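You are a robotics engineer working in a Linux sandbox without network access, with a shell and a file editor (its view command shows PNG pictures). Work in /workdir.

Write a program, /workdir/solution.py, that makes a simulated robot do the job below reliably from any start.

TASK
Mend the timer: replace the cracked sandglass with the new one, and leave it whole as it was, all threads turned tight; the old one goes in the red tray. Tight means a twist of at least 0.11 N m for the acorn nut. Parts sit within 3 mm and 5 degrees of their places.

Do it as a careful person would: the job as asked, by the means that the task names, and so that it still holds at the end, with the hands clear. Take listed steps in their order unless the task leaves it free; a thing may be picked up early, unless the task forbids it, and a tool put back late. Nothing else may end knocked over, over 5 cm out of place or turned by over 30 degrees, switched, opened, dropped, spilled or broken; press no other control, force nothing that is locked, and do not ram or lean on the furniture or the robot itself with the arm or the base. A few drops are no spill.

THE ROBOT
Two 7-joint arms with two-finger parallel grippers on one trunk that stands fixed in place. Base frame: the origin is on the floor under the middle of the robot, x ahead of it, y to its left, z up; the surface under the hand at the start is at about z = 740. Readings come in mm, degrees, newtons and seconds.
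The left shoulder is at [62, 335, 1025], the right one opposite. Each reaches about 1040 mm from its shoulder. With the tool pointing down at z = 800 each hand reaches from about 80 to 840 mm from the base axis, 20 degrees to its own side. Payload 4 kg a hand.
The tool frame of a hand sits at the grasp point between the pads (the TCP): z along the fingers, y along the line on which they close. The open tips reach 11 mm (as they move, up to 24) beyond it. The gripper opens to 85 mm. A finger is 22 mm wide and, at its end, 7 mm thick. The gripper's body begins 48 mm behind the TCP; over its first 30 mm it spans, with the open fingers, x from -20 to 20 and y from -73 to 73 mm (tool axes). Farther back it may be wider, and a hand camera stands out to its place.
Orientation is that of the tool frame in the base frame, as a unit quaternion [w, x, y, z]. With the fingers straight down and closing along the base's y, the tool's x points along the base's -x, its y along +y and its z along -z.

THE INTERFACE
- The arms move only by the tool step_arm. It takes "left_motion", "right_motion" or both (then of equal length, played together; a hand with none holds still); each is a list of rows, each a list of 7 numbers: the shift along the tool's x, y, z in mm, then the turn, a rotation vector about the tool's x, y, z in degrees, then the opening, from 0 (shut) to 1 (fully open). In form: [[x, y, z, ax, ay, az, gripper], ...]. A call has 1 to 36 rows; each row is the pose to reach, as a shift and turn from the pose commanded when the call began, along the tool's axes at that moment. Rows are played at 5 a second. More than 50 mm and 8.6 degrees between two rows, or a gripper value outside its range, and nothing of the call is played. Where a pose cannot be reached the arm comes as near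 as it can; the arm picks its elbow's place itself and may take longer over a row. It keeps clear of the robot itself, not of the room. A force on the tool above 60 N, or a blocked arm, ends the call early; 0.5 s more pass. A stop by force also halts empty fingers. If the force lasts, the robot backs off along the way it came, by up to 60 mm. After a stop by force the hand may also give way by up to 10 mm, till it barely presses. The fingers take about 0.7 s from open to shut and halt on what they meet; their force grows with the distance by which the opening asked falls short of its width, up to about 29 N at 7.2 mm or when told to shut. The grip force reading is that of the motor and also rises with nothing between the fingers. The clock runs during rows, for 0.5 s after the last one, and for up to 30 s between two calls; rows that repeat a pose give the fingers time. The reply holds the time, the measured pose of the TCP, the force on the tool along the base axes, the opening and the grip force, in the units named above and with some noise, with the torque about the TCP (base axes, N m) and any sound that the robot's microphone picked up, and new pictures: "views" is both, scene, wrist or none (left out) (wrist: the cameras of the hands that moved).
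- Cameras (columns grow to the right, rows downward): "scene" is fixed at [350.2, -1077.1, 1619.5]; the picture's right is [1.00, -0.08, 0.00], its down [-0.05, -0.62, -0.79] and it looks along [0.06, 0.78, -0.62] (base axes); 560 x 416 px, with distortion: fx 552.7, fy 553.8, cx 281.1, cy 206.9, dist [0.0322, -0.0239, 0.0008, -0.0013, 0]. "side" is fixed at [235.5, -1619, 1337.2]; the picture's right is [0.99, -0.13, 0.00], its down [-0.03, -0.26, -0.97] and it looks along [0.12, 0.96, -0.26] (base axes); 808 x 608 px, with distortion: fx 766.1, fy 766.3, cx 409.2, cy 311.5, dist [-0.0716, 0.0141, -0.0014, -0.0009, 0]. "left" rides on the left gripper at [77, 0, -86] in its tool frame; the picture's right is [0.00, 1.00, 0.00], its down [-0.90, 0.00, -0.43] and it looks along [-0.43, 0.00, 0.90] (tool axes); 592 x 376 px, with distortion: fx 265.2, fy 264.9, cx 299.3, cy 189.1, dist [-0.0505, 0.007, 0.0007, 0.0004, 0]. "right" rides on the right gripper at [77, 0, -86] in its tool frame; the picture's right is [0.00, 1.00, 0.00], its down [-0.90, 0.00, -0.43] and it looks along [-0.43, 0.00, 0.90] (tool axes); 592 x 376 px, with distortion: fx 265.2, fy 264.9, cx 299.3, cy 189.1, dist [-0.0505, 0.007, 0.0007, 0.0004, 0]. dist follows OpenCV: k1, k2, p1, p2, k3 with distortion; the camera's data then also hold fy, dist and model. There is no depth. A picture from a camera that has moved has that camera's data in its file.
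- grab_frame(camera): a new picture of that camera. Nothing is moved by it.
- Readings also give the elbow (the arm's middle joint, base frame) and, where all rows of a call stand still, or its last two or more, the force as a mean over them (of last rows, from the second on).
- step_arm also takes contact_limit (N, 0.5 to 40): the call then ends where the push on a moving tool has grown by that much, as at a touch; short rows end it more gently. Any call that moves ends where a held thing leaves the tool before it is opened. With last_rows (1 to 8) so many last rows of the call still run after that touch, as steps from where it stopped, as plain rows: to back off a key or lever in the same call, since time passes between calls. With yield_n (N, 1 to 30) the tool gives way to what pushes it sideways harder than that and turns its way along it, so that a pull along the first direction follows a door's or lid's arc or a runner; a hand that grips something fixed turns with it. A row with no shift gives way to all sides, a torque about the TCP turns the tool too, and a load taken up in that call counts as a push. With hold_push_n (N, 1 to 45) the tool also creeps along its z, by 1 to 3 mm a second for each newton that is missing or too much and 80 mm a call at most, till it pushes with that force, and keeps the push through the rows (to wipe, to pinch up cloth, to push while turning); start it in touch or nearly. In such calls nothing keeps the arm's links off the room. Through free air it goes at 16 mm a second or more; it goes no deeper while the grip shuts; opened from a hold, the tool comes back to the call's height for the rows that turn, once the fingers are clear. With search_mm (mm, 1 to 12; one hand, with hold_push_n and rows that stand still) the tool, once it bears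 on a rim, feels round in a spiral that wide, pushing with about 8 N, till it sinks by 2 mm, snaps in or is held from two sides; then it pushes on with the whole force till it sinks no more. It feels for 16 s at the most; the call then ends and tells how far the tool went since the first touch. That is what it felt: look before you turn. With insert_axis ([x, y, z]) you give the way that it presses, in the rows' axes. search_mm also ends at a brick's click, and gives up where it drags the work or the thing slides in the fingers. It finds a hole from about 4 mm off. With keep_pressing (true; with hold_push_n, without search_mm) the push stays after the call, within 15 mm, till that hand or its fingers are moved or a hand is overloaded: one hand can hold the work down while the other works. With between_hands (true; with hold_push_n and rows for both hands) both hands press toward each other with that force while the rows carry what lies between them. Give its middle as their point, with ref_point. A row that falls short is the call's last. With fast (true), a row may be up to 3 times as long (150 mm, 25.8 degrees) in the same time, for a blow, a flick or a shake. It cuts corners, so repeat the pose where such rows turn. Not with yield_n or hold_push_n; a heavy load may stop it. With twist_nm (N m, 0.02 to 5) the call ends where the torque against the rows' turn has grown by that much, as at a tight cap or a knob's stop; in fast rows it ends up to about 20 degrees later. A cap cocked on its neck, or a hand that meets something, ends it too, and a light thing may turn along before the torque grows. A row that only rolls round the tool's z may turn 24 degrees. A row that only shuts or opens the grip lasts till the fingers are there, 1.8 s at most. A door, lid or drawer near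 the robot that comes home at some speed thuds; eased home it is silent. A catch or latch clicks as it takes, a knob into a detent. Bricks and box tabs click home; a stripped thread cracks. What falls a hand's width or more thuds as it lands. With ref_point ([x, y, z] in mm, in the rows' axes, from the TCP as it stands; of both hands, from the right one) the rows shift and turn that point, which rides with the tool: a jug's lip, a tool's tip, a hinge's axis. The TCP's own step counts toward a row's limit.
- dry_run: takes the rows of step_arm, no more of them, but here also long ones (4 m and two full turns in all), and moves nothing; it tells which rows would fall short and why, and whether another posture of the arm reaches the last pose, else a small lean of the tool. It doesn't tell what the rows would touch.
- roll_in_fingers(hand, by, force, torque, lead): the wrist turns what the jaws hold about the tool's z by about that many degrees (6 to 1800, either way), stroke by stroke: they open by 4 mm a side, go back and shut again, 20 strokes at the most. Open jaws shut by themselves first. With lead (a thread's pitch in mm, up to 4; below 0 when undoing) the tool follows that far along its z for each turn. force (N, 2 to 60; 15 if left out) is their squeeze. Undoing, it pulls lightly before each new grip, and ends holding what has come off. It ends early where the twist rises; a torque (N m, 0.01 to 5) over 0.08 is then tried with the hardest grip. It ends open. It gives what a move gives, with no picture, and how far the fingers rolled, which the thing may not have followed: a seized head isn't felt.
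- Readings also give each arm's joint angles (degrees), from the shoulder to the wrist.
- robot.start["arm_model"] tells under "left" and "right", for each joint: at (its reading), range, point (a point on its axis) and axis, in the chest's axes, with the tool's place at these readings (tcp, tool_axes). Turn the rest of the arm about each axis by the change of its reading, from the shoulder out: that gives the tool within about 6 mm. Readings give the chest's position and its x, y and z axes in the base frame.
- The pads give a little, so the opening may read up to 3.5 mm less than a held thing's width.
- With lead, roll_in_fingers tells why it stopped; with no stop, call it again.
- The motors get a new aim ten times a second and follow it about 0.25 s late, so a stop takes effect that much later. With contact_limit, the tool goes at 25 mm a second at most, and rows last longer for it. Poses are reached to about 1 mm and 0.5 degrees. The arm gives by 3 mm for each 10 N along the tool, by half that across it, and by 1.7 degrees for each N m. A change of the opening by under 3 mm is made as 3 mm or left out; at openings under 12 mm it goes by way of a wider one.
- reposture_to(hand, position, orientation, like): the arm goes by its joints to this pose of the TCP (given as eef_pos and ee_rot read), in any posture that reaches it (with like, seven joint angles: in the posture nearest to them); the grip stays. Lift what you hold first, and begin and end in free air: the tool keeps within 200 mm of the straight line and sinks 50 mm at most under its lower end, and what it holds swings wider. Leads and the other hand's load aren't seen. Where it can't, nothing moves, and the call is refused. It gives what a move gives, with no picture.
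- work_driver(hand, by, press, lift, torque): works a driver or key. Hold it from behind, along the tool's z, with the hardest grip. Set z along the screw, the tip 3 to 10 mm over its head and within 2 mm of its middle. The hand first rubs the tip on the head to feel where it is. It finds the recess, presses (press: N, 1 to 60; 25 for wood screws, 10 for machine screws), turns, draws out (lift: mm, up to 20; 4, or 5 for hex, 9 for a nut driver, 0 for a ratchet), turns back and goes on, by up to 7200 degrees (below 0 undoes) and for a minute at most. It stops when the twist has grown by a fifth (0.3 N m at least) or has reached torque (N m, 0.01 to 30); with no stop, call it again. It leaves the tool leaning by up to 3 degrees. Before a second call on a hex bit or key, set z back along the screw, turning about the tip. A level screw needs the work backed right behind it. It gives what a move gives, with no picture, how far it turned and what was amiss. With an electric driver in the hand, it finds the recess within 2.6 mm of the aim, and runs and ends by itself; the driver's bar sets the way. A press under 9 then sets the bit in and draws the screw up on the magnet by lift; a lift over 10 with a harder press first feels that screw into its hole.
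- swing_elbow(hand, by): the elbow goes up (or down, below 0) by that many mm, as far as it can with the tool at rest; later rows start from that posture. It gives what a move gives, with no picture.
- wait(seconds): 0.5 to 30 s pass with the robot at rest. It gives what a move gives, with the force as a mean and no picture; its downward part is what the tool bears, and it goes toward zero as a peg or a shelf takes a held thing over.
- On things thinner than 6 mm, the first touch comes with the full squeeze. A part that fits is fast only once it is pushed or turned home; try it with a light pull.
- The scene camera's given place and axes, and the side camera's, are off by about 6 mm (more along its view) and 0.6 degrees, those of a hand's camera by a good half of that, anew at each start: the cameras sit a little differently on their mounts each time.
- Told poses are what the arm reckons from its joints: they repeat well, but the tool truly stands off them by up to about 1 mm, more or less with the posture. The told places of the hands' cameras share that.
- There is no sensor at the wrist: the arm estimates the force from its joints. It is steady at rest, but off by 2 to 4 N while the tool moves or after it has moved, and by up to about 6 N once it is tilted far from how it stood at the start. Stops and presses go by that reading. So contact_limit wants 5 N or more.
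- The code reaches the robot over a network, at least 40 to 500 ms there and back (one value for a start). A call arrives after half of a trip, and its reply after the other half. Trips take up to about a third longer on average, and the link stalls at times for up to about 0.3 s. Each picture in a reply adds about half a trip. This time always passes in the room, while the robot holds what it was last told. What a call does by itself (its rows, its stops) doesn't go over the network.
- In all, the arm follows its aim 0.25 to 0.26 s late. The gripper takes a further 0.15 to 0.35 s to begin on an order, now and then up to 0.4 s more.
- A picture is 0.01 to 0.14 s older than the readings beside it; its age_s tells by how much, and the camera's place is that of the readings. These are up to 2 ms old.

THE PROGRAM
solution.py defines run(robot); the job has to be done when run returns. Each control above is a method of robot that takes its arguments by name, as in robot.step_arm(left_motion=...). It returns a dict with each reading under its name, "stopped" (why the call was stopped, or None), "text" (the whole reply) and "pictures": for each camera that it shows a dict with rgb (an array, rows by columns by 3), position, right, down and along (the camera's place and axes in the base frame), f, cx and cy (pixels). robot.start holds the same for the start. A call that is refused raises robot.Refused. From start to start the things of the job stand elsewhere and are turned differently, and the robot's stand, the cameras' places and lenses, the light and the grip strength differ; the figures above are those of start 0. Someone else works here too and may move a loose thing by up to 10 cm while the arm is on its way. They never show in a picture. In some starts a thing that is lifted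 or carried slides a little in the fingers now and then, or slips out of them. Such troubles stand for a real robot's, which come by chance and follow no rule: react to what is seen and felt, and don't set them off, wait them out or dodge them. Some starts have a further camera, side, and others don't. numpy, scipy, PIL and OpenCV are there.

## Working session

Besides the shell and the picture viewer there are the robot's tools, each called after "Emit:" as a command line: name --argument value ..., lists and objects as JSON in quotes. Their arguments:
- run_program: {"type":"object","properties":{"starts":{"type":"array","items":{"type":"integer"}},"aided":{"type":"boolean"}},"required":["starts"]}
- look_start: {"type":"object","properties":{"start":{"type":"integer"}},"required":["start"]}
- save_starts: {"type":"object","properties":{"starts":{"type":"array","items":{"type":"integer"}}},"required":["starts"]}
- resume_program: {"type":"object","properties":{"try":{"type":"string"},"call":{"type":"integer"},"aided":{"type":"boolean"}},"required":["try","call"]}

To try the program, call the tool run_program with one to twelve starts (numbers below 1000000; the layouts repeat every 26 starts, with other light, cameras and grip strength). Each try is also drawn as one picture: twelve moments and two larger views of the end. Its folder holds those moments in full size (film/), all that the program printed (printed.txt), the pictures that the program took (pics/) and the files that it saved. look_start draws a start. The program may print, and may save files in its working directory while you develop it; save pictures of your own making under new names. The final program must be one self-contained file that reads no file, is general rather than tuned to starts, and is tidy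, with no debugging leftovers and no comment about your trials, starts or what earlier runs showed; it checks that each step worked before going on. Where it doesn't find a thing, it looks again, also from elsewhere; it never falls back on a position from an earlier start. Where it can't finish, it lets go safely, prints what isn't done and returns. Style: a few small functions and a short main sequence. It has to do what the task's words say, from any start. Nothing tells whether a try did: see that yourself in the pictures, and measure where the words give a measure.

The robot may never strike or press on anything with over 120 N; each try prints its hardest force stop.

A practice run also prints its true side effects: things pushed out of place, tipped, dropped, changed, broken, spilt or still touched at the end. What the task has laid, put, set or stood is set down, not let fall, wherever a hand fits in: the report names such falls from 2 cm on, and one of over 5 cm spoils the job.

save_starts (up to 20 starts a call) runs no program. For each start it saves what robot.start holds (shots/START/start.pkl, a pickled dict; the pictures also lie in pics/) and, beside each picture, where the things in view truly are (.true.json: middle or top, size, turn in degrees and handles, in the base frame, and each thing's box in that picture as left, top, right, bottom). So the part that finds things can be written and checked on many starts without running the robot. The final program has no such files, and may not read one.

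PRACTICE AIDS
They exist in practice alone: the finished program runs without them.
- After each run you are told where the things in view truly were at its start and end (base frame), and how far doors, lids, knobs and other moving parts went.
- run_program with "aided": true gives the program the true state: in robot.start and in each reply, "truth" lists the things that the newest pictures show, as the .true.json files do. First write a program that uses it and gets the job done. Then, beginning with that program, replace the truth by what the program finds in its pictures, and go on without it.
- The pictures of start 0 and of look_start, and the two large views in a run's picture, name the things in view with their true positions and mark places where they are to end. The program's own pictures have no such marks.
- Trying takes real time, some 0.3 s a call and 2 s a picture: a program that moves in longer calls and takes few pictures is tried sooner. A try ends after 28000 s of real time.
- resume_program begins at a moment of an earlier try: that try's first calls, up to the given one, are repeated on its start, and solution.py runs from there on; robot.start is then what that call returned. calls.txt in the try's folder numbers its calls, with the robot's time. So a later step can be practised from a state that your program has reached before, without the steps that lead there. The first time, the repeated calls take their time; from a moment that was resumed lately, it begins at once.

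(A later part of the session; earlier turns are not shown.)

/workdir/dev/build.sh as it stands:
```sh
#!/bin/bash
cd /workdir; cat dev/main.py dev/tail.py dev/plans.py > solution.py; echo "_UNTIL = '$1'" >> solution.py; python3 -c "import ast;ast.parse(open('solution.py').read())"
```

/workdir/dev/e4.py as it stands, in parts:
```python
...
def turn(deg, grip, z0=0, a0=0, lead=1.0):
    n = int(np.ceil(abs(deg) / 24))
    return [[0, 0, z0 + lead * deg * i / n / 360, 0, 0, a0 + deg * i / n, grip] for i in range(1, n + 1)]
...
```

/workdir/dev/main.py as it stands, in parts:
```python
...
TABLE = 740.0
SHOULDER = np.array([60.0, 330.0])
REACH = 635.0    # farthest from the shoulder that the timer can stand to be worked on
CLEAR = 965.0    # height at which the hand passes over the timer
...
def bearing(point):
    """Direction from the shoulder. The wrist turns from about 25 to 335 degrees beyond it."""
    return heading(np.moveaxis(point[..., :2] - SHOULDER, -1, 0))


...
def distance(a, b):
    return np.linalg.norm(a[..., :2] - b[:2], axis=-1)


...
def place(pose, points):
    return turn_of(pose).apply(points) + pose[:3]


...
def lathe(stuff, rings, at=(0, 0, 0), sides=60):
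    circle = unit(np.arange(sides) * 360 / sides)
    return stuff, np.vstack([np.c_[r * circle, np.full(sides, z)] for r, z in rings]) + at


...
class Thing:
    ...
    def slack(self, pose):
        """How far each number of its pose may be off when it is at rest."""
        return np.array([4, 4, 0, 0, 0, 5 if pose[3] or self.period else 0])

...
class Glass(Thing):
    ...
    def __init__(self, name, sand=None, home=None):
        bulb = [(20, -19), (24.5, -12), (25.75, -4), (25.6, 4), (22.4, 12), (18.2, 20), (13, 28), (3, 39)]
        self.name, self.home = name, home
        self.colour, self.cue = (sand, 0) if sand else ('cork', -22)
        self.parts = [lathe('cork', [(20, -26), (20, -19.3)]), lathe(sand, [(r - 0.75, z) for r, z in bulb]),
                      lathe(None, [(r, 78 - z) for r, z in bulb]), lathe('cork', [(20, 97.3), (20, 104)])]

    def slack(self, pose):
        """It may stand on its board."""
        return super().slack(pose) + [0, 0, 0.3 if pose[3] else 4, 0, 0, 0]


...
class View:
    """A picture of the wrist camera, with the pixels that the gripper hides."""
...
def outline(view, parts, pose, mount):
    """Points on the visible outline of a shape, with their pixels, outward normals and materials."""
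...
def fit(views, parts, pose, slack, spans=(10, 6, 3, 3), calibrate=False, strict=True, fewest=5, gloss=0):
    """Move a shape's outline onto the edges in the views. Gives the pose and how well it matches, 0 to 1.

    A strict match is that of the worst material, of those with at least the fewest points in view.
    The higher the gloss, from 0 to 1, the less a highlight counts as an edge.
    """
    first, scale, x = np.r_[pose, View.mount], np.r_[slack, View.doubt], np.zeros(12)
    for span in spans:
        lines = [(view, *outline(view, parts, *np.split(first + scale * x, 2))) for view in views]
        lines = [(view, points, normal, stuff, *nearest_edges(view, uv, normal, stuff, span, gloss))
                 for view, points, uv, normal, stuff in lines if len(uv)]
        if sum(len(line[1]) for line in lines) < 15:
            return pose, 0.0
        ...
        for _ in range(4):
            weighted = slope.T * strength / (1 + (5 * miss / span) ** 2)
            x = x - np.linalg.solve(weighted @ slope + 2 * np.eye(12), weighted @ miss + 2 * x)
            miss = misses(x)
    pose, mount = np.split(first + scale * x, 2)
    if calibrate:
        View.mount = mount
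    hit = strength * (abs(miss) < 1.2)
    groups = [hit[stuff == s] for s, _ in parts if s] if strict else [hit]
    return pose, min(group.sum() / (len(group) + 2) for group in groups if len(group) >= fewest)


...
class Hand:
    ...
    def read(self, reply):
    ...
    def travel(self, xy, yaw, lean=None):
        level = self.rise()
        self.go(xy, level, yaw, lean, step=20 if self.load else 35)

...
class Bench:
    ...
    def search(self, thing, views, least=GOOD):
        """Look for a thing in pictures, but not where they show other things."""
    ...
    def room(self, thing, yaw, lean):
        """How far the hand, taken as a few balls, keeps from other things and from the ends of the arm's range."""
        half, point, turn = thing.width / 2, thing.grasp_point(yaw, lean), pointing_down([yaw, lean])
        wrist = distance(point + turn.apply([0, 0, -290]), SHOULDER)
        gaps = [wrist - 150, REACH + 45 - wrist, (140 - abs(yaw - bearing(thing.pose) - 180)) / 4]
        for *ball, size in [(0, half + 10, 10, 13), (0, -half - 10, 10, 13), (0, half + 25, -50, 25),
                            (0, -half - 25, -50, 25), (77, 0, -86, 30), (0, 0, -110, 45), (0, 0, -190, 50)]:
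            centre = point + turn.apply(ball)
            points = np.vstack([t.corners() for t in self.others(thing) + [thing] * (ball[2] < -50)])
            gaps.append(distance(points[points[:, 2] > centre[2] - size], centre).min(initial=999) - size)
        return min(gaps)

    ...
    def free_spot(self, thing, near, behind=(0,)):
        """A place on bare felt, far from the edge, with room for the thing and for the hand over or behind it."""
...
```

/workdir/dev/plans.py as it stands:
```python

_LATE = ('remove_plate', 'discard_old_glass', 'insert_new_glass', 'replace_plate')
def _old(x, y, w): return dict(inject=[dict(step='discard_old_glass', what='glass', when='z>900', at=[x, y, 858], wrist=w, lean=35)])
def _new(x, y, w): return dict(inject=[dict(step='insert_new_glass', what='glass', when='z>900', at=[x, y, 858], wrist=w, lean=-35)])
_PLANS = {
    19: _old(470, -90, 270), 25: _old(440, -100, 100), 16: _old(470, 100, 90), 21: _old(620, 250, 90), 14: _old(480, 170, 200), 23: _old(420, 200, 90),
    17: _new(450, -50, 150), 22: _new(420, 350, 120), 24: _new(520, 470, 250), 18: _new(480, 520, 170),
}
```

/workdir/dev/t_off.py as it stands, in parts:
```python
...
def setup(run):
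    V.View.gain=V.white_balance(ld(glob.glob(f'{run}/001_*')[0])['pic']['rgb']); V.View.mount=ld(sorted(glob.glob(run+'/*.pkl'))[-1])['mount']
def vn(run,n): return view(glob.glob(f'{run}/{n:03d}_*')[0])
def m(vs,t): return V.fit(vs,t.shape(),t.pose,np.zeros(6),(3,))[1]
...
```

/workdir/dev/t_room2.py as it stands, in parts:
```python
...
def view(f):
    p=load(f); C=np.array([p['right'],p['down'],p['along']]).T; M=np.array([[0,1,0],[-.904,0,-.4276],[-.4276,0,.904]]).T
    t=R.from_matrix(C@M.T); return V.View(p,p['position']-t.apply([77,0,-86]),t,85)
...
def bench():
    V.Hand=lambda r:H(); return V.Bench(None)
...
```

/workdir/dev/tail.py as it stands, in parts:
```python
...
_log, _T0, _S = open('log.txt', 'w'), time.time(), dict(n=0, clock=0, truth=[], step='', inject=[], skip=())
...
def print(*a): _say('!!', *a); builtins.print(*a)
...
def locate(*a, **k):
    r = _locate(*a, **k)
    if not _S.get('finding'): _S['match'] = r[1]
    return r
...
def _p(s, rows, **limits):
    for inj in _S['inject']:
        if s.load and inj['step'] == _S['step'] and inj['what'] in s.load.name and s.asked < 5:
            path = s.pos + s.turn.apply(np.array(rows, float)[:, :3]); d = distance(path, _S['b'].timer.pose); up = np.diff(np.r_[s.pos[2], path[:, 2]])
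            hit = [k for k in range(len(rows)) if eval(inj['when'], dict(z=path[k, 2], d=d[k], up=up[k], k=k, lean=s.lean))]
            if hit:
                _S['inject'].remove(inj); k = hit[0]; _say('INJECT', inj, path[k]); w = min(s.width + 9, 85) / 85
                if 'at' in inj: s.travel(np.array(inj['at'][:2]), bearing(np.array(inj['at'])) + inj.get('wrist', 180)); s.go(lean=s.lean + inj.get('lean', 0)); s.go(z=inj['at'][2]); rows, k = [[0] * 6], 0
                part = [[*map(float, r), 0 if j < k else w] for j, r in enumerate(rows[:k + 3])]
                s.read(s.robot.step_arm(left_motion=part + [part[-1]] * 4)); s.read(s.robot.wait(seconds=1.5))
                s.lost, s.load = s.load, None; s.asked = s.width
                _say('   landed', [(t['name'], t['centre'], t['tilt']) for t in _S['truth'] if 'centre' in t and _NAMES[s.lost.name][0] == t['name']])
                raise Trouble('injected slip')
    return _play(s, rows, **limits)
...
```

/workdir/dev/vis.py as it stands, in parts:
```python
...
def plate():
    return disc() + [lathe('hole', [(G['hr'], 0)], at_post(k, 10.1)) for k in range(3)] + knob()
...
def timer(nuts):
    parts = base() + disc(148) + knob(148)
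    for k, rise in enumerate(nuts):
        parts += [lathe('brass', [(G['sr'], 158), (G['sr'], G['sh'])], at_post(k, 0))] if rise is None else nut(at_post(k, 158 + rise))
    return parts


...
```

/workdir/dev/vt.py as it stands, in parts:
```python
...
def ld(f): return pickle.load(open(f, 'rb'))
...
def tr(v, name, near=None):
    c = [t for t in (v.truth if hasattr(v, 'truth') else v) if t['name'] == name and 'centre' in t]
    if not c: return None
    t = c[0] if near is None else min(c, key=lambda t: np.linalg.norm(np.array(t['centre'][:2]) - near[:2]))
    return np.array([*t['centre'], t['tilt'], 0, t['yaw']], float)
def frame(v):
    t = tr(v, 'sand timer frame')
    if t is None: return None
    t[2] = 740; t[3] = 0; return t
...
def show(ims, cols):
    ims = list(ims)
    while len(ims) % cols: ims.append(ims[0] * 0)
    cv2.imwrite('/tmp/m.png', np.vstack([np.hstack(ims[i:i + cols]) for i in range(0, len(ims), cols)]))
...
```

```bash
cd /workdir/dev && cat t_off.py; for s in 23 19 25 16 21 14; do echo "-- $s"; grep -E "(find|spot|held) old" ../runs/024_start$s/log.txt | head -14 | cut -c1-120; done
```

```text
import sys; sys.path.insert(0,'/workdir/dev')
from vt import *
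def setup(run):
    V.View.gain=V.white_balance(ld(glob.glob(f'{run}/001_*')[0])['pic']['rgb']); V.View.mount=ld(sorted(glob.glob(run+'/*.pkl'))[-1])['mount']
def vn(run,n): return view(glob.glob(f'{run}/{n:03d}_*')[0])
def m(vs,t): return V.fit(vs,t.shape(),t.pose,np.zeros(6),(3,))[1]
if __name__=='__main__':
  for run in sorted(glob.glob('/workdir/runs/011_*')+glob.glob('/workdir/runs/012_*')):
    setup(run); mount=V.View.mount; V.View.mount=np.zeros(6)
    vs=[vn(run,n) for n in (1,2,3)]; b=bench(); T=sum((v.truth for v in vs),[]); t0=time.time()
    ok=b.search(b.timer,vs); F=tr(T,'sand timer frame'); print(run[-11:],'timer',ok and ((b.timer.pose-F)[:2],round(m(vs,b.timer),2)),end=' ')
    b.timer.pose=np.r_[F[:2],740,0,0,F[5]]; V.View.mount=mount
    ok=b.search(b.tray,vs); print('tray',ok and ((b.tray.pose-tr(T,'red tray'))[:2],round(m(vs,b.tray),2)),end=' ')
    ok=b.search(b.new,vs); G=tr(T,'new sandglass'); print('new',ok and (V.place(b.new.pose,[0,0,39])-G[:3],b.new.pose[3]-G[3],round(m(vs,b.new),2)),'%.1fs'%(time.time()-t0))
-- 23
516  #47 held old sandglass [-40.1  -0.6  83.6] [783.1  -0.1   0.2] m 0.98 err [-0.6  0.2 -0.9] tilt 0
542  find old sandglass 1 0 >0.55 0.3s True [423.3 261.7 765.5  90.    0.  155.1] m 0.92 err [ 50.7 111.1   0.5] tilt 90
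542  #48 spot old sandglass [423.3 261.7 765.5 155.1] m 0.11 err [ 50.7 111.1   0.5] tilt 90 hand [438.  250.  965.9] 19
545  #49 spot old sandglass [423.9 261.1 765.5 153.4] m 0.61 err [ 52.4 110.    0.5] tilt 90 hand [456.8 333.  964.6] 12
565  #50 spot old sandglass [423.5 261.3 765.5 153.9] m 0.60 err [ 51.6 110.4   0.5] tilt 90 hand [458.2 330.2 963.7] 12
585  #51 spot old sandglass [423.9 261.4 765.5 153.4] m 0.60 err [ 52.4 110.3   0.5] tilt 90 hand [457.5 332.2 965.4] 12
604  #52 spot old sandglass [423.4 261.4 765.5 153.9] m 0.61 err [ 51.6 110.4   0.5] tilt 90 hand [458.6 331.7 965. ] 12
624  #53 spot old sandglass [423.5 261.6 765.5 154.2] m 0.60 err [ 51.5 110.7   0.5] tilt 90 hand [458.5 331.9 965.4] 12
644  #54 spot old sandglass [423.4 261.6 765.5 154.2] m 0.60 err [ 51.3 110.7   0.5] tilt 90 hand [456.7 332.1 965.3] 12
663  #55 spot old sandglass [423.4 261.5 765.5 154.4] m 0.61 err [ 51.3 110.7   0.5] tilt 90 hand [457.3 331.8 964. ] 12
683  #56 spot old sandglass [423.4 261.5 765.5 154.7] m 0.59 err [ 51.1 110.7   0.5] tilt 90 hand [456.8 331.  963.8] 12
702  #57 spot old sandglass [423.5 261.4 765.5 154.5] m 0.60 err [ 51.3 110.7   0.5] tilt 90 hand [456.5 332.4 964.5] 12
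-- 19
489  #47 held old sandglass [-38.6   0.1  84.3] [783.4  -0.2   0. ] m 0.98 err [ 0.1 -0.2 -0.6] tilt 0
516  find old sandglass 1 0 >0.55 0.3s True [521.5 -49.8 765.2  90.    0.  317.5] m 0.95 err [0.1 0.4 0.2] tilt 90
516  #48 spot old sandglass [521.5 -49.8 765.2 317.5] m 0.09 err [0.1 0.4 0.2] tilt 90 hand [ 431.9 -126.7  964.8] 150 0
519  #49 spot old sandglass [521.8 -50.5 765.2 317. ] m 0.94 err [ 0.2 -0.   0.2] tilt 90 hand [ 469.2 -106.6  964.6] 21
530  #50 spot old sandglass [522.1 -50.  765.2 317. ] m 0.97 err [0.5 0.5 0.2] tilt 90 hand [ 468.3 -108.   818. ] 94 30
536  #51 held old sandglass [-65.8   0.4  41.4] [765.5  90.    0. ] m 0.97 err [0.1 0.2 0.5] tilt 90
555  #52 held old sandglass [-65.3  -0.1  42. ] [805.1  -0.6   0.1] m 0.97 err [-0.4  2.5 -0.9] tilt 177
568  #53 spot old sandglass [441.8 435.6 764.5  16.2] m 0.98 err [-0.2 -0.4 -1.5] tilt 180 hand [440.  440.6 964.6] 210 
573  #54 spot old sandglass [441.9 435.7 765.3  16.2] m 0.98 err [-0.1 -0.3 -0.7] tilt 180 hand [441.9 435.9 906. ] 211 
579  #55 held old sandglass [-38.9  -0.1  83.6] [765.5  -0.1   0.3] m 0.98 err [ 0.  -0.7 -0.5] tilt 180
592  #56 held old sandglass [-41.1   0.   88.9] [940.    2.1  -2.9] m 0.82 err [-2.9 -1.1 -6.1] tilt 176
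593  #57 held old sandglass [-38.5  -1.   82.8] [816.1   0.8   1.6] m 0.85 err [-4.7 -0.8 -1.9] tilt 174
-- 25
571  #47 held old sandglass [-40.5   1.   83.4] [783.3  -0.6   0. ] m 0.98 err [-0.6 -1.3 -0.7] tilt 0
606  find old sandglass 1 0 >0.55 0.4s True [ 411.8 -160.1  765.    90.     0.   132.4] m 0.96 err [-0.4  0.2  0. ] tilt
606  #49 spot old sandglass [ 411.8 -160.1  765.   132.4] m 0.06 err [-0.4  0.2  0. ] tilt 90 hand [472.9 -56.4 964.8] 2
609  #50 spot old sandglass [ 411.7 -160.2  765.   132.4] m 0.94 err [-0.5  0.1  0. ] tilt 90 hand [ 469.4 -107.   964.6
619  #51 spot old sandglass [ 411.7 -160.7  765.   132.4] m 0.96 err [-0.5 -0.4  0. ] tilt 90 hand [ 469.2 -108.   842.2
627  #52 held old sandglass [77.7 -0.5  3.7] [764.9  89.9   0. ] m 0.84 err [-0.4 -0.8 -0. ] tilt 90
646  #53 held old sandglass [78.1 -0.3  3.6] [805.9  89.6   0.1] m 0.80 err [ 1.1 -0.7  0.2] tilt 90
659  #54 spot old sandglass [469.6 494.5 765.4 206.8] m 0.96 err [0.1 0.3 0.4] tilt 90 hand [434.7 563.  964.9] 145 0 j3
671  #55 spot old sandglass [469.9 493.8 765.3 206.8] m 0.97 err [ 0.3 -0.4  0.3] tilt 90 hand [434.6 564.  818.1] 265 3
678  #56 held old sandglass [-66.5  -0.4  41.5] [765.   90.1   0. ] m 0.96 err [ 1.  -0.5 -0. ] tilt 90
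699  #57 held old sandglass [-66.7  -1.   41.3] [805.2  -0.   -0.4] m 0.98 err [0.6 0.6 0.2] tilt 179
713  #58 spot old sandglass [453.3 527.1 764.2  27.1] m 0.98 err [ 0.3 -0.9 -1.8] tilt 180 hand [453.2 528.  964.3] 211 
719  #59 spot old sandglass [453.3 527.3 765.   27.1] m 0.97 err [ 0.3 -0.7 -1. ] tilt 180 hand [452.5 527.3 906. ] 210 
726  #60 held old sandglass [-38.7  -0.9  82.8] [765.5  -0.2   0.4] m 0.98 err [ 0.3 -0.7 -0.5] tilt 180
-- 16
576  #55 held old sandglass [-39.    0.4  84.2] [782.9   0.3   0.2] m 0.98 err [-0.  -0.2 -1.1] tilt 0
601  find old sandglass 1 0 >0.55 1.0s True [382.5 178.5 765.3  90.    0.  322.7] m 0.95 err [-0.1  1.5  0.3] tilt 90
601  #56 spot old sandglass [382.5 178.5 765.3 322.7] m 0.06 err [-0.1  1.5  0.3] tilt 90 hand [495.9 147.1 964.9] 204 -
604  #57 spot old sandglass [382.8 177.4 765.2 322.8] m 0.88 err [0.2 0.3 0.2] tilt 90 hand [334.6 116.7 965.8] 211 -0 j
615  #58 spot old sandglass [382.6 177.4 765.2 323.1] m 0.97 err [0.2 0.2 0.2] tilt 90 hand [336.2 114.4 818.4] 91 30 j3
621  #59 held old sandglass [-66.1  -0.5  41.5] [765.6  89.8   0. ] m 0.96 err [ 0.6 -0.3  0.7] tilt 90
640  #60 held old sandglass [-66.3  -0.7  41.8] [805.    0.3  -0.4] m 0.98 err [0.4 0.3 0. ] tilt 0
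652  #61 spot old sandglass [539.5 629.9 764.6  32.2] m 0.98 err [ 0.5 -1.1 -1.4] tilt 0 hand [541.  631.7 965. ] 210 0 
657  #62 spot old sandglass [539.5 629.9 764.8  32.2] m 0.98 err [ 0.5 -1.1 -1.2] tilt 0 hand [539.1 629.9 906.3] 210 -2
663  #63 held old sandglass [-39.8   0.2  82.7] [765.   -0.4   0.4] m 0.95 err [ 0.2 -1.1 -1. ] tilt 0
678  #64 held old sandglass [-41.1   0.6  87.2] [938.3   0.1  -1.1] m 0.70 err [-0.8  0.8 -5.7] tilt 0
681  #65 held old sandglass [-39.8   0.5  87.1] [811.1   0.1  -0.9] m 0.81 err [-0.9  0.2 -4.9] tilt 1
-- 21
798  #70 held old sandglass [-39.7   1.5  83.2] [783.6   0.6   0.7] m 0.94 err [-1.1  0.4 -0.4] tilt 1
827  find old sandglass 1 0 >0.55 0.8s True [625.1 272.5 765.4  90.    0.  333.9] m 0.96 err [-2.1 -0.5  0.4] tilt 90
827  #71 spot old sandglass [625.1 272.5 765.4 333.9] m 0.21 err [-2.1 -0.5  0.4] tilt 90 hand [628.  303.6 964.6] 205 -
830  #72 spot old sandglass [625.6 273.  765.4 334. ] m 0.96 err [-1.5 -0.   0.4] tilt 90 hand [589.8 202.2 964.5] 197 0
841  #73 spot old sandglass [626.6 272.1 765.4 333.9] m 0.95 err [-0.6 -0.9  0.4] tilt 90 hand [591.8 202.8 817.7] 78 30
848  #74 held old sandglass [-65.9  -0.1  41.3] [765.4  90.   -0. ] m 0.96 err [-1.  -0.9  0.4] tilt 90
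866  #75 held old sandglass [-65.4  -0.2  41.7] [805.6  -0.7  -0.1] m 0.98 err [-2.6  3.2  0.6] tilt 4
879  #76 spot old sandglass [541.1 665.2 766.   35.5] m 0.98 err [ 0.1 -0.8 -0. ] tilt 0 hand [535.9 672.1 965. ] 209 -0
885  #77 spot old sandglass [541.1 664.5 766.   35.5] m 0.98 err [ 0.1 -1.5 -0. ] tilt 0 hand [541.9 665.1 907.7] 211 -2
891  #78 held old sandglass [-39.5   0.8  83.6] [765.3  -0.4   0.2] m 0.98 err [-0.1 -1.5 -0.7] tilt 0
907  #79 held old sandglass [-40.3   1.3  86.7] [940.1   0.5  -1.9] m 0.86 err [-1.8  0.5 -4.9] tilt 1
909  #80 held old sandglass [-39.6   1.5  87.4] [808.9  -0.4  -1.1] m 0.84 err [-2.1 -0.1 -4.1] tilt 1
-- 14
485  #47 held old sandglass [-39.8   0.5  84.3] [782.6  -0.3  -0.5] m 0.97 err [ 0.  -0.3 -1.4] tilt 0
512  find old sandglass 1 0 >0.55 0.3s True [ 296.8 -174.1  765.4   90.     0.   103.9] m 0.72 err [-189.3 -319.7    0.4
512  #48 spot old sandglass [ 296.8 -174.1  765.4  103.9] m 0.06 err [-189.3 -319.7    0.4] tilt 90 hand [426.9 170.7 96
516  find old sandglass 1 0 >0.55 0.4s True [486.7 144.2 765.3  90.    0.  105.8] m 0.94 err [ 0.2 -0.2  0.3] tilt 90
516  #49 spot old sandglass [486.7 144.2 765.3 105.8] m 0.39 err [ 0.2 -0.2  0.3] tilt 90 hand [ 373.5 -156.4  963.1] 13
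521  #50 spot old sandglass [488.6 145.1 765.2 104.6] m 0.96 err [ 2.4 -0.1  0.2] tilt 90 hand [562.7 165.8 966. ] 214 -
529  #51 spot old sandglass [487.  145.  765.1 104.6] m 0.96 err [ 0.7 -0.2  0.1] tilt 90 hand [563.3 164.9 818. ] 212 1
536  #52 held old sandglass [-74.2  -0.6  23.8] [764.4  89.7  -0. ] m 0.97 err [ 0.1 -0.9 -0.4] tilt 90
550  #53 held old sandglass [-74.2  -0.2  23.7] [805.1  89.9  -0.3] m 0.97 err [ 0.9 -0.2  0.2] tilt 90
563  #54 spot old sandglass [580.2 464.2 765.4 197.8] m 0.96 err [1.2 0.3 0.4] tilt 90 hand [556.  536.9 964.3] 145 0 j3
574  #55 spot old sandglass [579.9 463.3 765.4 198. ] m 0.97 err [ 0.8 -0.6  0.4] tilt 90 hand [557.3 538.4 818.4] 265 3
580  #56 held old sandglass [-66.7  -0.2  42.7] [765.4  89.9  -0. ] m 0.96 err [1.4 0.3 0.5] tilt 90
599  #57 held old sandglass [-66.6  -0.7  42.9] [805.8   0.2  -0.2] m 0.98 err [-0.5  0.3 -1.2] tilt 1
611  #58 spot old sandglass [569.2 499.5 764.6  18.3] m 0.98 err [ 0.2  0.5 -1.4] tilt 0 hand [567.8 500.3 964.7] 210 -0
```

```bash
cd /workdir/dev && cat vt.py; cat > t_old.py <<'E'
from t_off import *
ims=[]
bulb = [(20, -19), (24.5, -12), (25.75, -4), (25.6, 4), (22.4, 12), (18.2, 20), (13, 28), (3, 39)]
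parts=[V.lathe('cork', [(20, -26), (20, -19.3)]), V.lathe('g1', [(r - 0.5, z) for r, z in bulb]), V.lathe('g2', [(r-.5, 78 - z) for r, z in bulb]), V.lathe('cork', [(20, 97.3), (20, 104)])]
for s,n,p in [(23,48,[423.3,261.7,765.5,90,0,155.1]),(23,49,[423.9,261.1,765.5,90,0,153.4]),(14,48,[296.8,-174.1,765.4,90,0,103.9]),(14,50,[488.6,145.1,765.2,90,0,104.6]),(19,53,[441.8,435.6,764.5,0,0,0]),(21,72,[625.6,273,765.4,90,0,334])]:
    run=f'/workdir/runs/024_start{s}'; setup(run); v=vn(run,n); im=np.clip(v.rgb,0,255).astype(np.uint8)[...,::-1].copy()
    pts,uv,nm,st=V.outline(v,parts,np.array(p,float),V.View.mount)
    for q in uv[::2]: im[int(round(q[1])),int(round(q[0]))]=(0,0,255)
    ims.append(im)
show(ims,3)
E
python3 t_old.py
```

```text
import sys, glob, pickle, time, json, numpy as np, cv2
sys.path.insert(0, '/workdir/dev')
import main as V
from scipy.spatial.transform import Rotation as Rot
np.set_printoptions(precision=2, suppress=True, linewidth=200)
def ld(f): return pickle.load(open(f, 'rb'))
def view(f):
    d = ld(f); v = V.View(d['pic'], d['p'], Rot.from_matrix(d['R']), float(d.get('opening', 85))); v.truth = d.get('truth', []); v.f = f; v.tcp = d['p']; v.axes = d['R']; v.d = d; return v
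def tr(v, name, near=None):
    c = [t for t in (v.truth if hasattr(v, 'truth') else v) if t['name'] == name and 'centre' in t]
    if not c: return None
    t = c[0] if near is None else min(c, key=lambda t: np.linalg.norm(np.array(t['centre'][:2]) - near[:2]))
    return np.array([*t['centre'], t['tilt'], 0, t['yaw']], float)
def frame(v):
    t = tr(v, 'sand timer frame')
    if t is None: return None
    t[2] = 740; t[3] = 0; return t
def draw(v, parts, pose, sc=2, span=3, box=None):
    im = np.clip(255 * (v.rgb[..., ::-1] / 255) ** 0.75, 0, 255).astype(np.uint8)
    im = cv2.resize(im, None, fx=sc, fy=sc, interpolation=cv2.INTER_CUBIC)
    cs, _ = cv2.findContours(cv2.resize(v.hidden, None, fx=sc, fy=sc), cv2.RETR_LIST, cv2.CHAIN_APPROX_SIMPLE); cv2.drawContours(im, cs, -1, (255, 0, 255))
    if pose is not None:
        P, uv, n, part = V.outline(v, parts, pose, V.View.mount)
        if len(uv):
            e, w = V.nearest_edges(v, uv, n, part, span, 0)
            for p, q, s in zip(uv, e, w):
                a = tuple(int(c) for c in (p + .5) * sc); b = tuple(int(c) for c in (q + .5) * sc)
                cv2.line(im, a, b, (0, 0, 255)); cv2.circle(im, a, 1 if sc > 1 else 0, (255, 255, 0) if np.linalg.norm(p - q) < 1.2 and s > .5 else (0, 0, 255), -1)
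    if box is not None: x, y, w, h = [int(k * sc) for k in box]; im = im[y:y + h, x:x + w]
    return im
def show(ims, cols):
    ims = list(ims)
    while len(ims) % cols: ims.append(ims[0] * 0)
    cv2.imwrite('/tmp/m.png', np.vstack([np.hstack(ims[i:i + cols]) for i in range(0, len(ims), cols)]))
def gain(run):
    V.View.gain = V.white_balance(cv2.imread(run + '/pics/000_left.png')[..., ::-1]); V.View.mount = np.zeros(6)
def calib(run, verbose=False):
    gain(run)
    fs = sorted(glob.glob(run + '/*_cal.pkl')) or sorted(glob.glob(run + '/c[0-3].pkl'))
    if not fs: return None, None
    vs = [view(f) for f in fs]; F = frame(vs[0])
    pose, q = V.fit(vs, bench().timer.shape(), F, [5, 5, 0, 0, 0, 5], (16, 12, 8, 5, 3, 3), True)
    if verbose: print(run, 'mount', V.View.mount, 'err', pose - F, 'q %.2f' % q)
    return vs, pose
def bench():
    class H: load = None
    keep = V.Hand; V.Hand = lambda r: H(); b = V.Bench(None); V.Hand = keep; return b
def loadrun(run, pat):
    gain(run); vs = [view(f) for f in sorted(glob.glob(run + '/' + pat))]
    return vs
```

View /tmp/m.png

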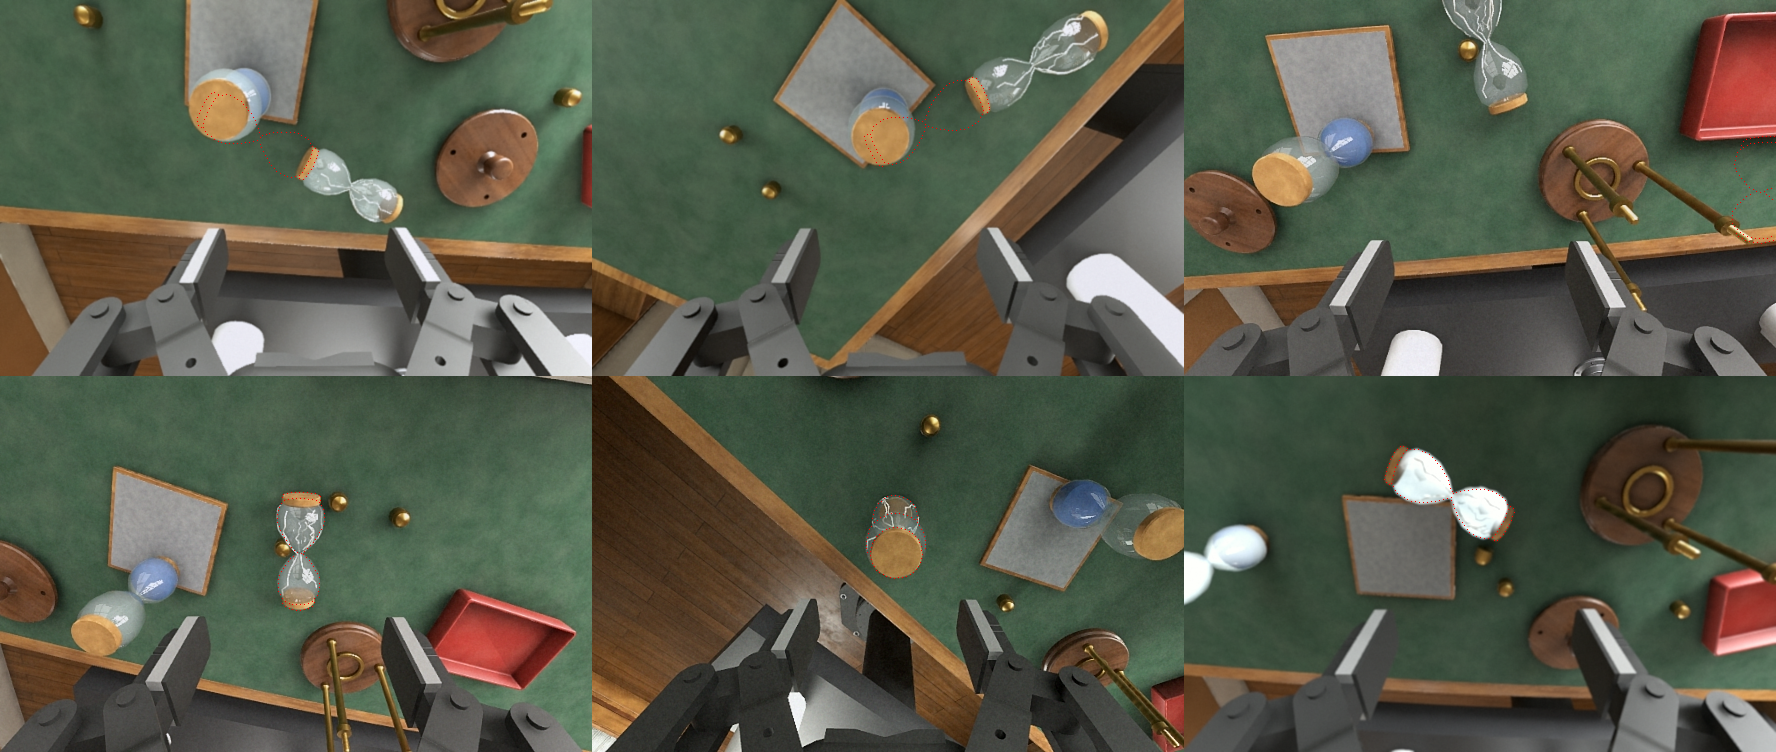

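```bash
cd /workdir/dev && cat > t_old2.py <<'E'
from t_off import *
import re
bulb = [(20, -19), (24.5, -12), (25.75, -4), (25.6, 4), (22.4, 12), (18.2, 20), (13, 28), (3, 39)]
def mk(a,b): 
    g=V.Glass('old sandglass'); g.parts=[V.lathe('cork', [(20, -26), (20, -19.3)]), V.lathe(a, [(r - 0.75, z) for r, z in bulb]), V.lathe(b, [(r, 78 - z) for r, z in bulb]), V.lathe('cork', [(20, 97.3), (20, 104)])]; return g
G=[mk(None,None),mk(None,'glass'),mk('glass','glass')]
from collections import defaultdict
out=defaultdict(list)
for run in sorted(glob.glob('/workdir/runs/024_*')):
    setup(run); L=open(run+'/log.txt').read().split('\n'); first=True
    for l in L:
        mm=re.search(r'#(\d+) (spot|held) old sandglass \[(.*?)\]',l)
        if not mm: continue
        n=int(mm[1]); v=vn(run,n); T=tr(v,'cracked sandglass')
        if mm[2]=='held':
            p=v.d['load'][1]; r=[V.fit([v],g.parts,p+[1,1,1,0,0,0],g.play,strict=False) for g in G]
            out['held'].append([x for q,m_ in r for x in (m_,np.linalg.norm(V.place(q,[0,0,39])-T[:3]))])
            if first:
                v=vn(run,n-2); F=frame(v); r=[V.fit([v],g.parts,F+[0,0,44,0,0,0],[1,1,3,0,0,0]) for g in G]; out['seated'].append([x for q,m_ in r for x in (m_,q[2]-784)]); first=False
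        else:
            q=np.array(mm[3].split(),float); p=np.r_[q[:3],90*(45<T[3]<135),0,q[3]]; bad=np.linalg.norm(V.place(p,[0,0,39])-T[:3])>20
            r=[V.locate([v],g,p,g.slack(p)) for g in G]
            out['bad' if bad else 'lying' if p[3] else 'standing'].append([x for q,m_ in r for x in (m_,np.linalg.norm(V.place(q,[0,0,39])-T[:3]))])
for k,a in out.items(): a=np.array(a); print(k,len(a),'\n min',a.min(0),'\n med',np.median(a,0),'\n max',a.max(0))
E
python3 t_old2.py
```

```text
held 53 
 min [0.69 0.44 0.5  0.49 0.5  0.65] 
 med [0.94 1.87 0.76 2.09 0.74 1.55] 
 max [0.98 6.56 0.94 6.16 0.96 5.9 ]
seated 12 
 min [ 0.84 -2.14  0.39 -1.65  0.57 -1.15] 
 med [ 0.98 -1.3   0.61 -1.01  0.78 -0.67] 
 max [ 0.98 -0.33  0.73  0.04  0.88  0.29]
bad 11 
 min [  0.56 121.85   0.03 121.87   0.11 121.97] 
 med [  0.6  121.97   0.09 122.02   0.12 122.11] 
 max [  0.71 371.97   0.11 370.97   0.15 371.03]
lying 19 
 min [0.88 0.23 0.21 0.29 0.25 0.41] 
 med [0.96 0.61 0.61 1.14 0.54 0.75] 
 max [0.97 2.37 0.85 2.21 0.65 2.24]
standing 10 
 min [0.98 0.71 0.31 0.71 0.32 0.75] 
 med [0.98 1.54 0.54 1.25 0.5  1.32] 
 max [0.98 2.08 0.71 1.64 0.65 1.76]
```

```bash
cd /workdir && python3 - <<'E'
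s=open('dev/main.py').read()
def rep(a,b):
    global s
    assert s.count(a)==1,(a,s.count(a)); s=s.replace(a,b)
rep("""        self.parts = [lathe('cork', [(20, -26), (20, -19.3)]), lathe(sand, [(r - 0.75, z) for r, z in bulb]),
                      lathe(None, [(r, 78 - z) for r, z in bulb]), lathe('cork', [(20, 97.3), (20, 104)])]
""","""        lower, upper = (sand, None) if sand else ('faint', 'faint')
        self.parts = [lathe('cork', [(20, -26), (20, -19.3)]), lathe(lower, [(r - 0.75, z) for r, z in bulb]),
                      lathe(upper, [(r, 78 - z) for r, z in bulb]), lathe('cork', [(20, 97.3), (20, 104)])]
""")
rep("""    groups = [hit[stuff == s] for s, _ in parts if s] if strict else [hit]
""","""    groups = [hit] + [hit[stuff == s] for s, _ in parts if strict and s not in (None, 'faint')]
""")
rep("""    A strict match is that of the worst material, of those with at least the fewest points in view.
""","""    A strict match is that of the worst material that is not faint and has at least the fewest points in view.
""")
rep("""SHOULDER = np.array([60.0, 330.0])
""","""SHOULDER, SHOULDER_HEIGHT = np.array([60.0, 330.0]), 1025.0
""")
rep("""        wrist = distance(point + turn.apply([0, 0, -290]), SHOULDER)
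        gaps = [wrist - 150, REACH + 45 - wrist, (140 - abs(yaw - bearing(thing.pose) - 180)) / 4]
""","""        wrist = point + turn.apply([0, 0, -290])
        gaps = [np.linalg.norm(wrist - [*SHOULDER, SHOULDER_HEIGHT]) - 240, REACH + 45 - distance(wrist, SHOULDER),
                (140 - abs(yaw - bearing(thing.pose) - 180)) / 4]
""")
open('dev/main.py','w').write(s)
E
cd dev; cat > t_old3.py <<'E'
from t_off import *
import re
from multiprocessing import Pool
def job(run):
    setup(run); L=open(run+'/log.txt').read().split('\n'); out=[]
    for l in L:
        mm=re.search(r'#(\d+) (spot|MISSING) old sandglass',l)
        if not mm: continue
        n=int(mm[1]); v=vn(run,n); T=tr(v,'cracked sandglass')
        if T is None or v.tcp[2]<950: continue
        b=bench(); b.plate.home=None; b.old.home=None; b.old.pose=np.r_[0,0,765.5,0,0,0]
        if frame(v) is not None: b.timer.pose=frame(v)
        N=tr(v,'new sandglass')
        if N is not None: b.new.pose=N-[0,0,39,0,0,0]
        ok=b.search(b.old,[v],.3)
        out.append((n,int(T[3]),ok and (round(np.linalg.norm(V.place(b.old.pose,[0,0,39])-T[:3])),round(float(m([v],b.old)),2))))
    return run[-3:],out[:5]
with Pool(4) as p:
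    for r in p.map(job,sorted(glob.glob('/workdir/runs/024_*'))): print(*r)
E
python3 t_old3.py
```

```text
119 []
124 []
t14 [(48, 90, (445, 0.33)), (49, 90, (1, 0.72)), (50, 90, (2, 0.64)), (54, 90, (1, 0.73)), (58, 0, (90, 0.3))]
t16 [(56, 90, (2, 0.69)), (57, 90, (1, 0.61)), (61, 0, False)]
t17 []
t18 []
t19 [(48, 90, (1, 0.64)), (49, 90, (0, 0.73)), (53, 180, (422, 0.36))]
t21 [(71, 90, (2, 0.67)), (72, 90, (2, 0.68)), (76, 0, False)]
t22 []
t23 [(48, 90, (1, 0.66)), (49, 90, (0, 0.53)), (50, 90, (1, 0.56)), (51, 90, (0, 0.51)), (52, 90, (1, 0.52))]
t24 []
t25 [(49, 90, (0, 0.73)), (50, 90, (515, 0.68)), (54, 90, (1, 0.67)), (58, 180, False)]
```

```bash
cd /workdir/dev; cat > t_old4.py <<'E'
from t_off import *
import re
from multiprocessing import Pool
def job(run):
    setup(run); fs=sorted(glob.glob(run+'/*.pkl')); hi=[f for f in fs[3:] if ld(f)['p'][2]>1100]; out=[]
    for k in range(0,len(hi)-2,3):
        vs=[view(f) for f in hi[k:k+3]]; TT=sum((v.truth for v in vs),[]); T=tr(TT,'cracked sandglass')
        if T[2]>815: continue
        b=bench(); b.plate.home=None; b.old.home=None; b.old.pose=np.r_[0,0,765.5,0,0,0]
        F=tr(TT,'sand timer frame'); b.timer.pose=np.r_[F[:2],740,0,0,F[5]]
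        if tr(TT,'new sandglass')[2]>818: b.new.home=b.new.seat
        else: b.old.pose=None; b.search(b.new,vs)
        ok=b.search(b.old,vs)
        out.append((hi[k].split('/')[-1][:3],T[:4],ok and (round(np.linalg.norm(V.place(b.old.pose,[0,0,39])-T[:3])),round(float(m(vs,b.old)),2))))
    return run[-3:],out[:5]
with Pool(4) as p:
    for r in p.map(job,sorted(glob.glob('/workdir/runs/024_*'))): print(*r)
E
python3 t_old4.py
```

```text
119 [('055', array([ 461., -168.,  809.,    0.]), (1, 0.8))]
124 []
t14 []
t16 []
t17 [('055', array([ 460., -220.,  809.,    0.]), (6, 0.89))]
t18 [('064', array([ 539., -144.,  809.,    0.]), (3, 0.73))]
t19 []
t21 []
t22 [('055', array([ 485., -219.,  809.,    0.]), (2, 0.74))]
t23 []
t24 []
t25 []
```

```bash
cd /workdir && python3 - <<'E'
s=open('dev/tail.py').read()
a="                if 'at' in inj: s.travel("
b="                if 'near' in inj: inj['at'] = [*_S['b'].free_spot(s.load, np.array(inj['near'])), 858]\n                if 'at' in inj: s.travel("
assert a in s; open('dev/tail.py','w').write(s.replace(a,b))
open('dev/plans.py','w').write('''
_LATE = ('remove_plate', 'discard_old_glass', 'insert_new_glass', 'replace_plate')
_END = ('screw_on', 'return_timer', 'replace_plate')
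def _old(x, y, w, k='at'): return dict(inject=[dict(step='discard_old_glass', what='glass', when='z>900', wrist=w, lean=35, **{k: [x, y, 858]})], skip=_END)
def _new(x, y, w, k='at'): return dict(inject=[dict(step='insert_new_glass', what='glass', when='z>900', wrist=w, lean=-35, **{k: [x, y, 858]})], skip=_END)
_PLANS = {
    23: _old(420, 200, 90), 22: _new(420, 350, 120),
    4: _old(450, 0, 200, 'near'), 5: _old(600, 200, 130, 'near'), 6: _new(400, 200, 280, 'near'),
    7: dict(inject=[dict(step='insert_new_glass', what='glass', when='z>885')], skip=_END),
    20: dict(inject=[dict(step='discard_old_glass', what='glass', when='z>950')], skip=_END),
    9: dict(inject=[dict(step='discard_old_glass', what='glass', when='z>915')], skip=_END),
    1: dict(inject=[dict(step='unscrew', what='nut', when='62<d<100')], skip=(1, 2) + _LATE),
    2: dict(inject=[dict(step='screw_on', what='nut', when='d<36 and z>940')], skip=(1, 2) + _LATE),
    3: dict(inject=[dict(step='screw_on', what='nut', when='z>900', at=[505, 330, 785], lean=-35)], skip=(1, 2) + _LATE),
    8: dict(inject=[dict(step='screw_on', what='nut', when='z>900', at=[505, -90, 790], lean=-35)], skip=(1, 2) + _LATE),
}
''')
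E
bash dev/build.sh
```

```text
(no output)
```

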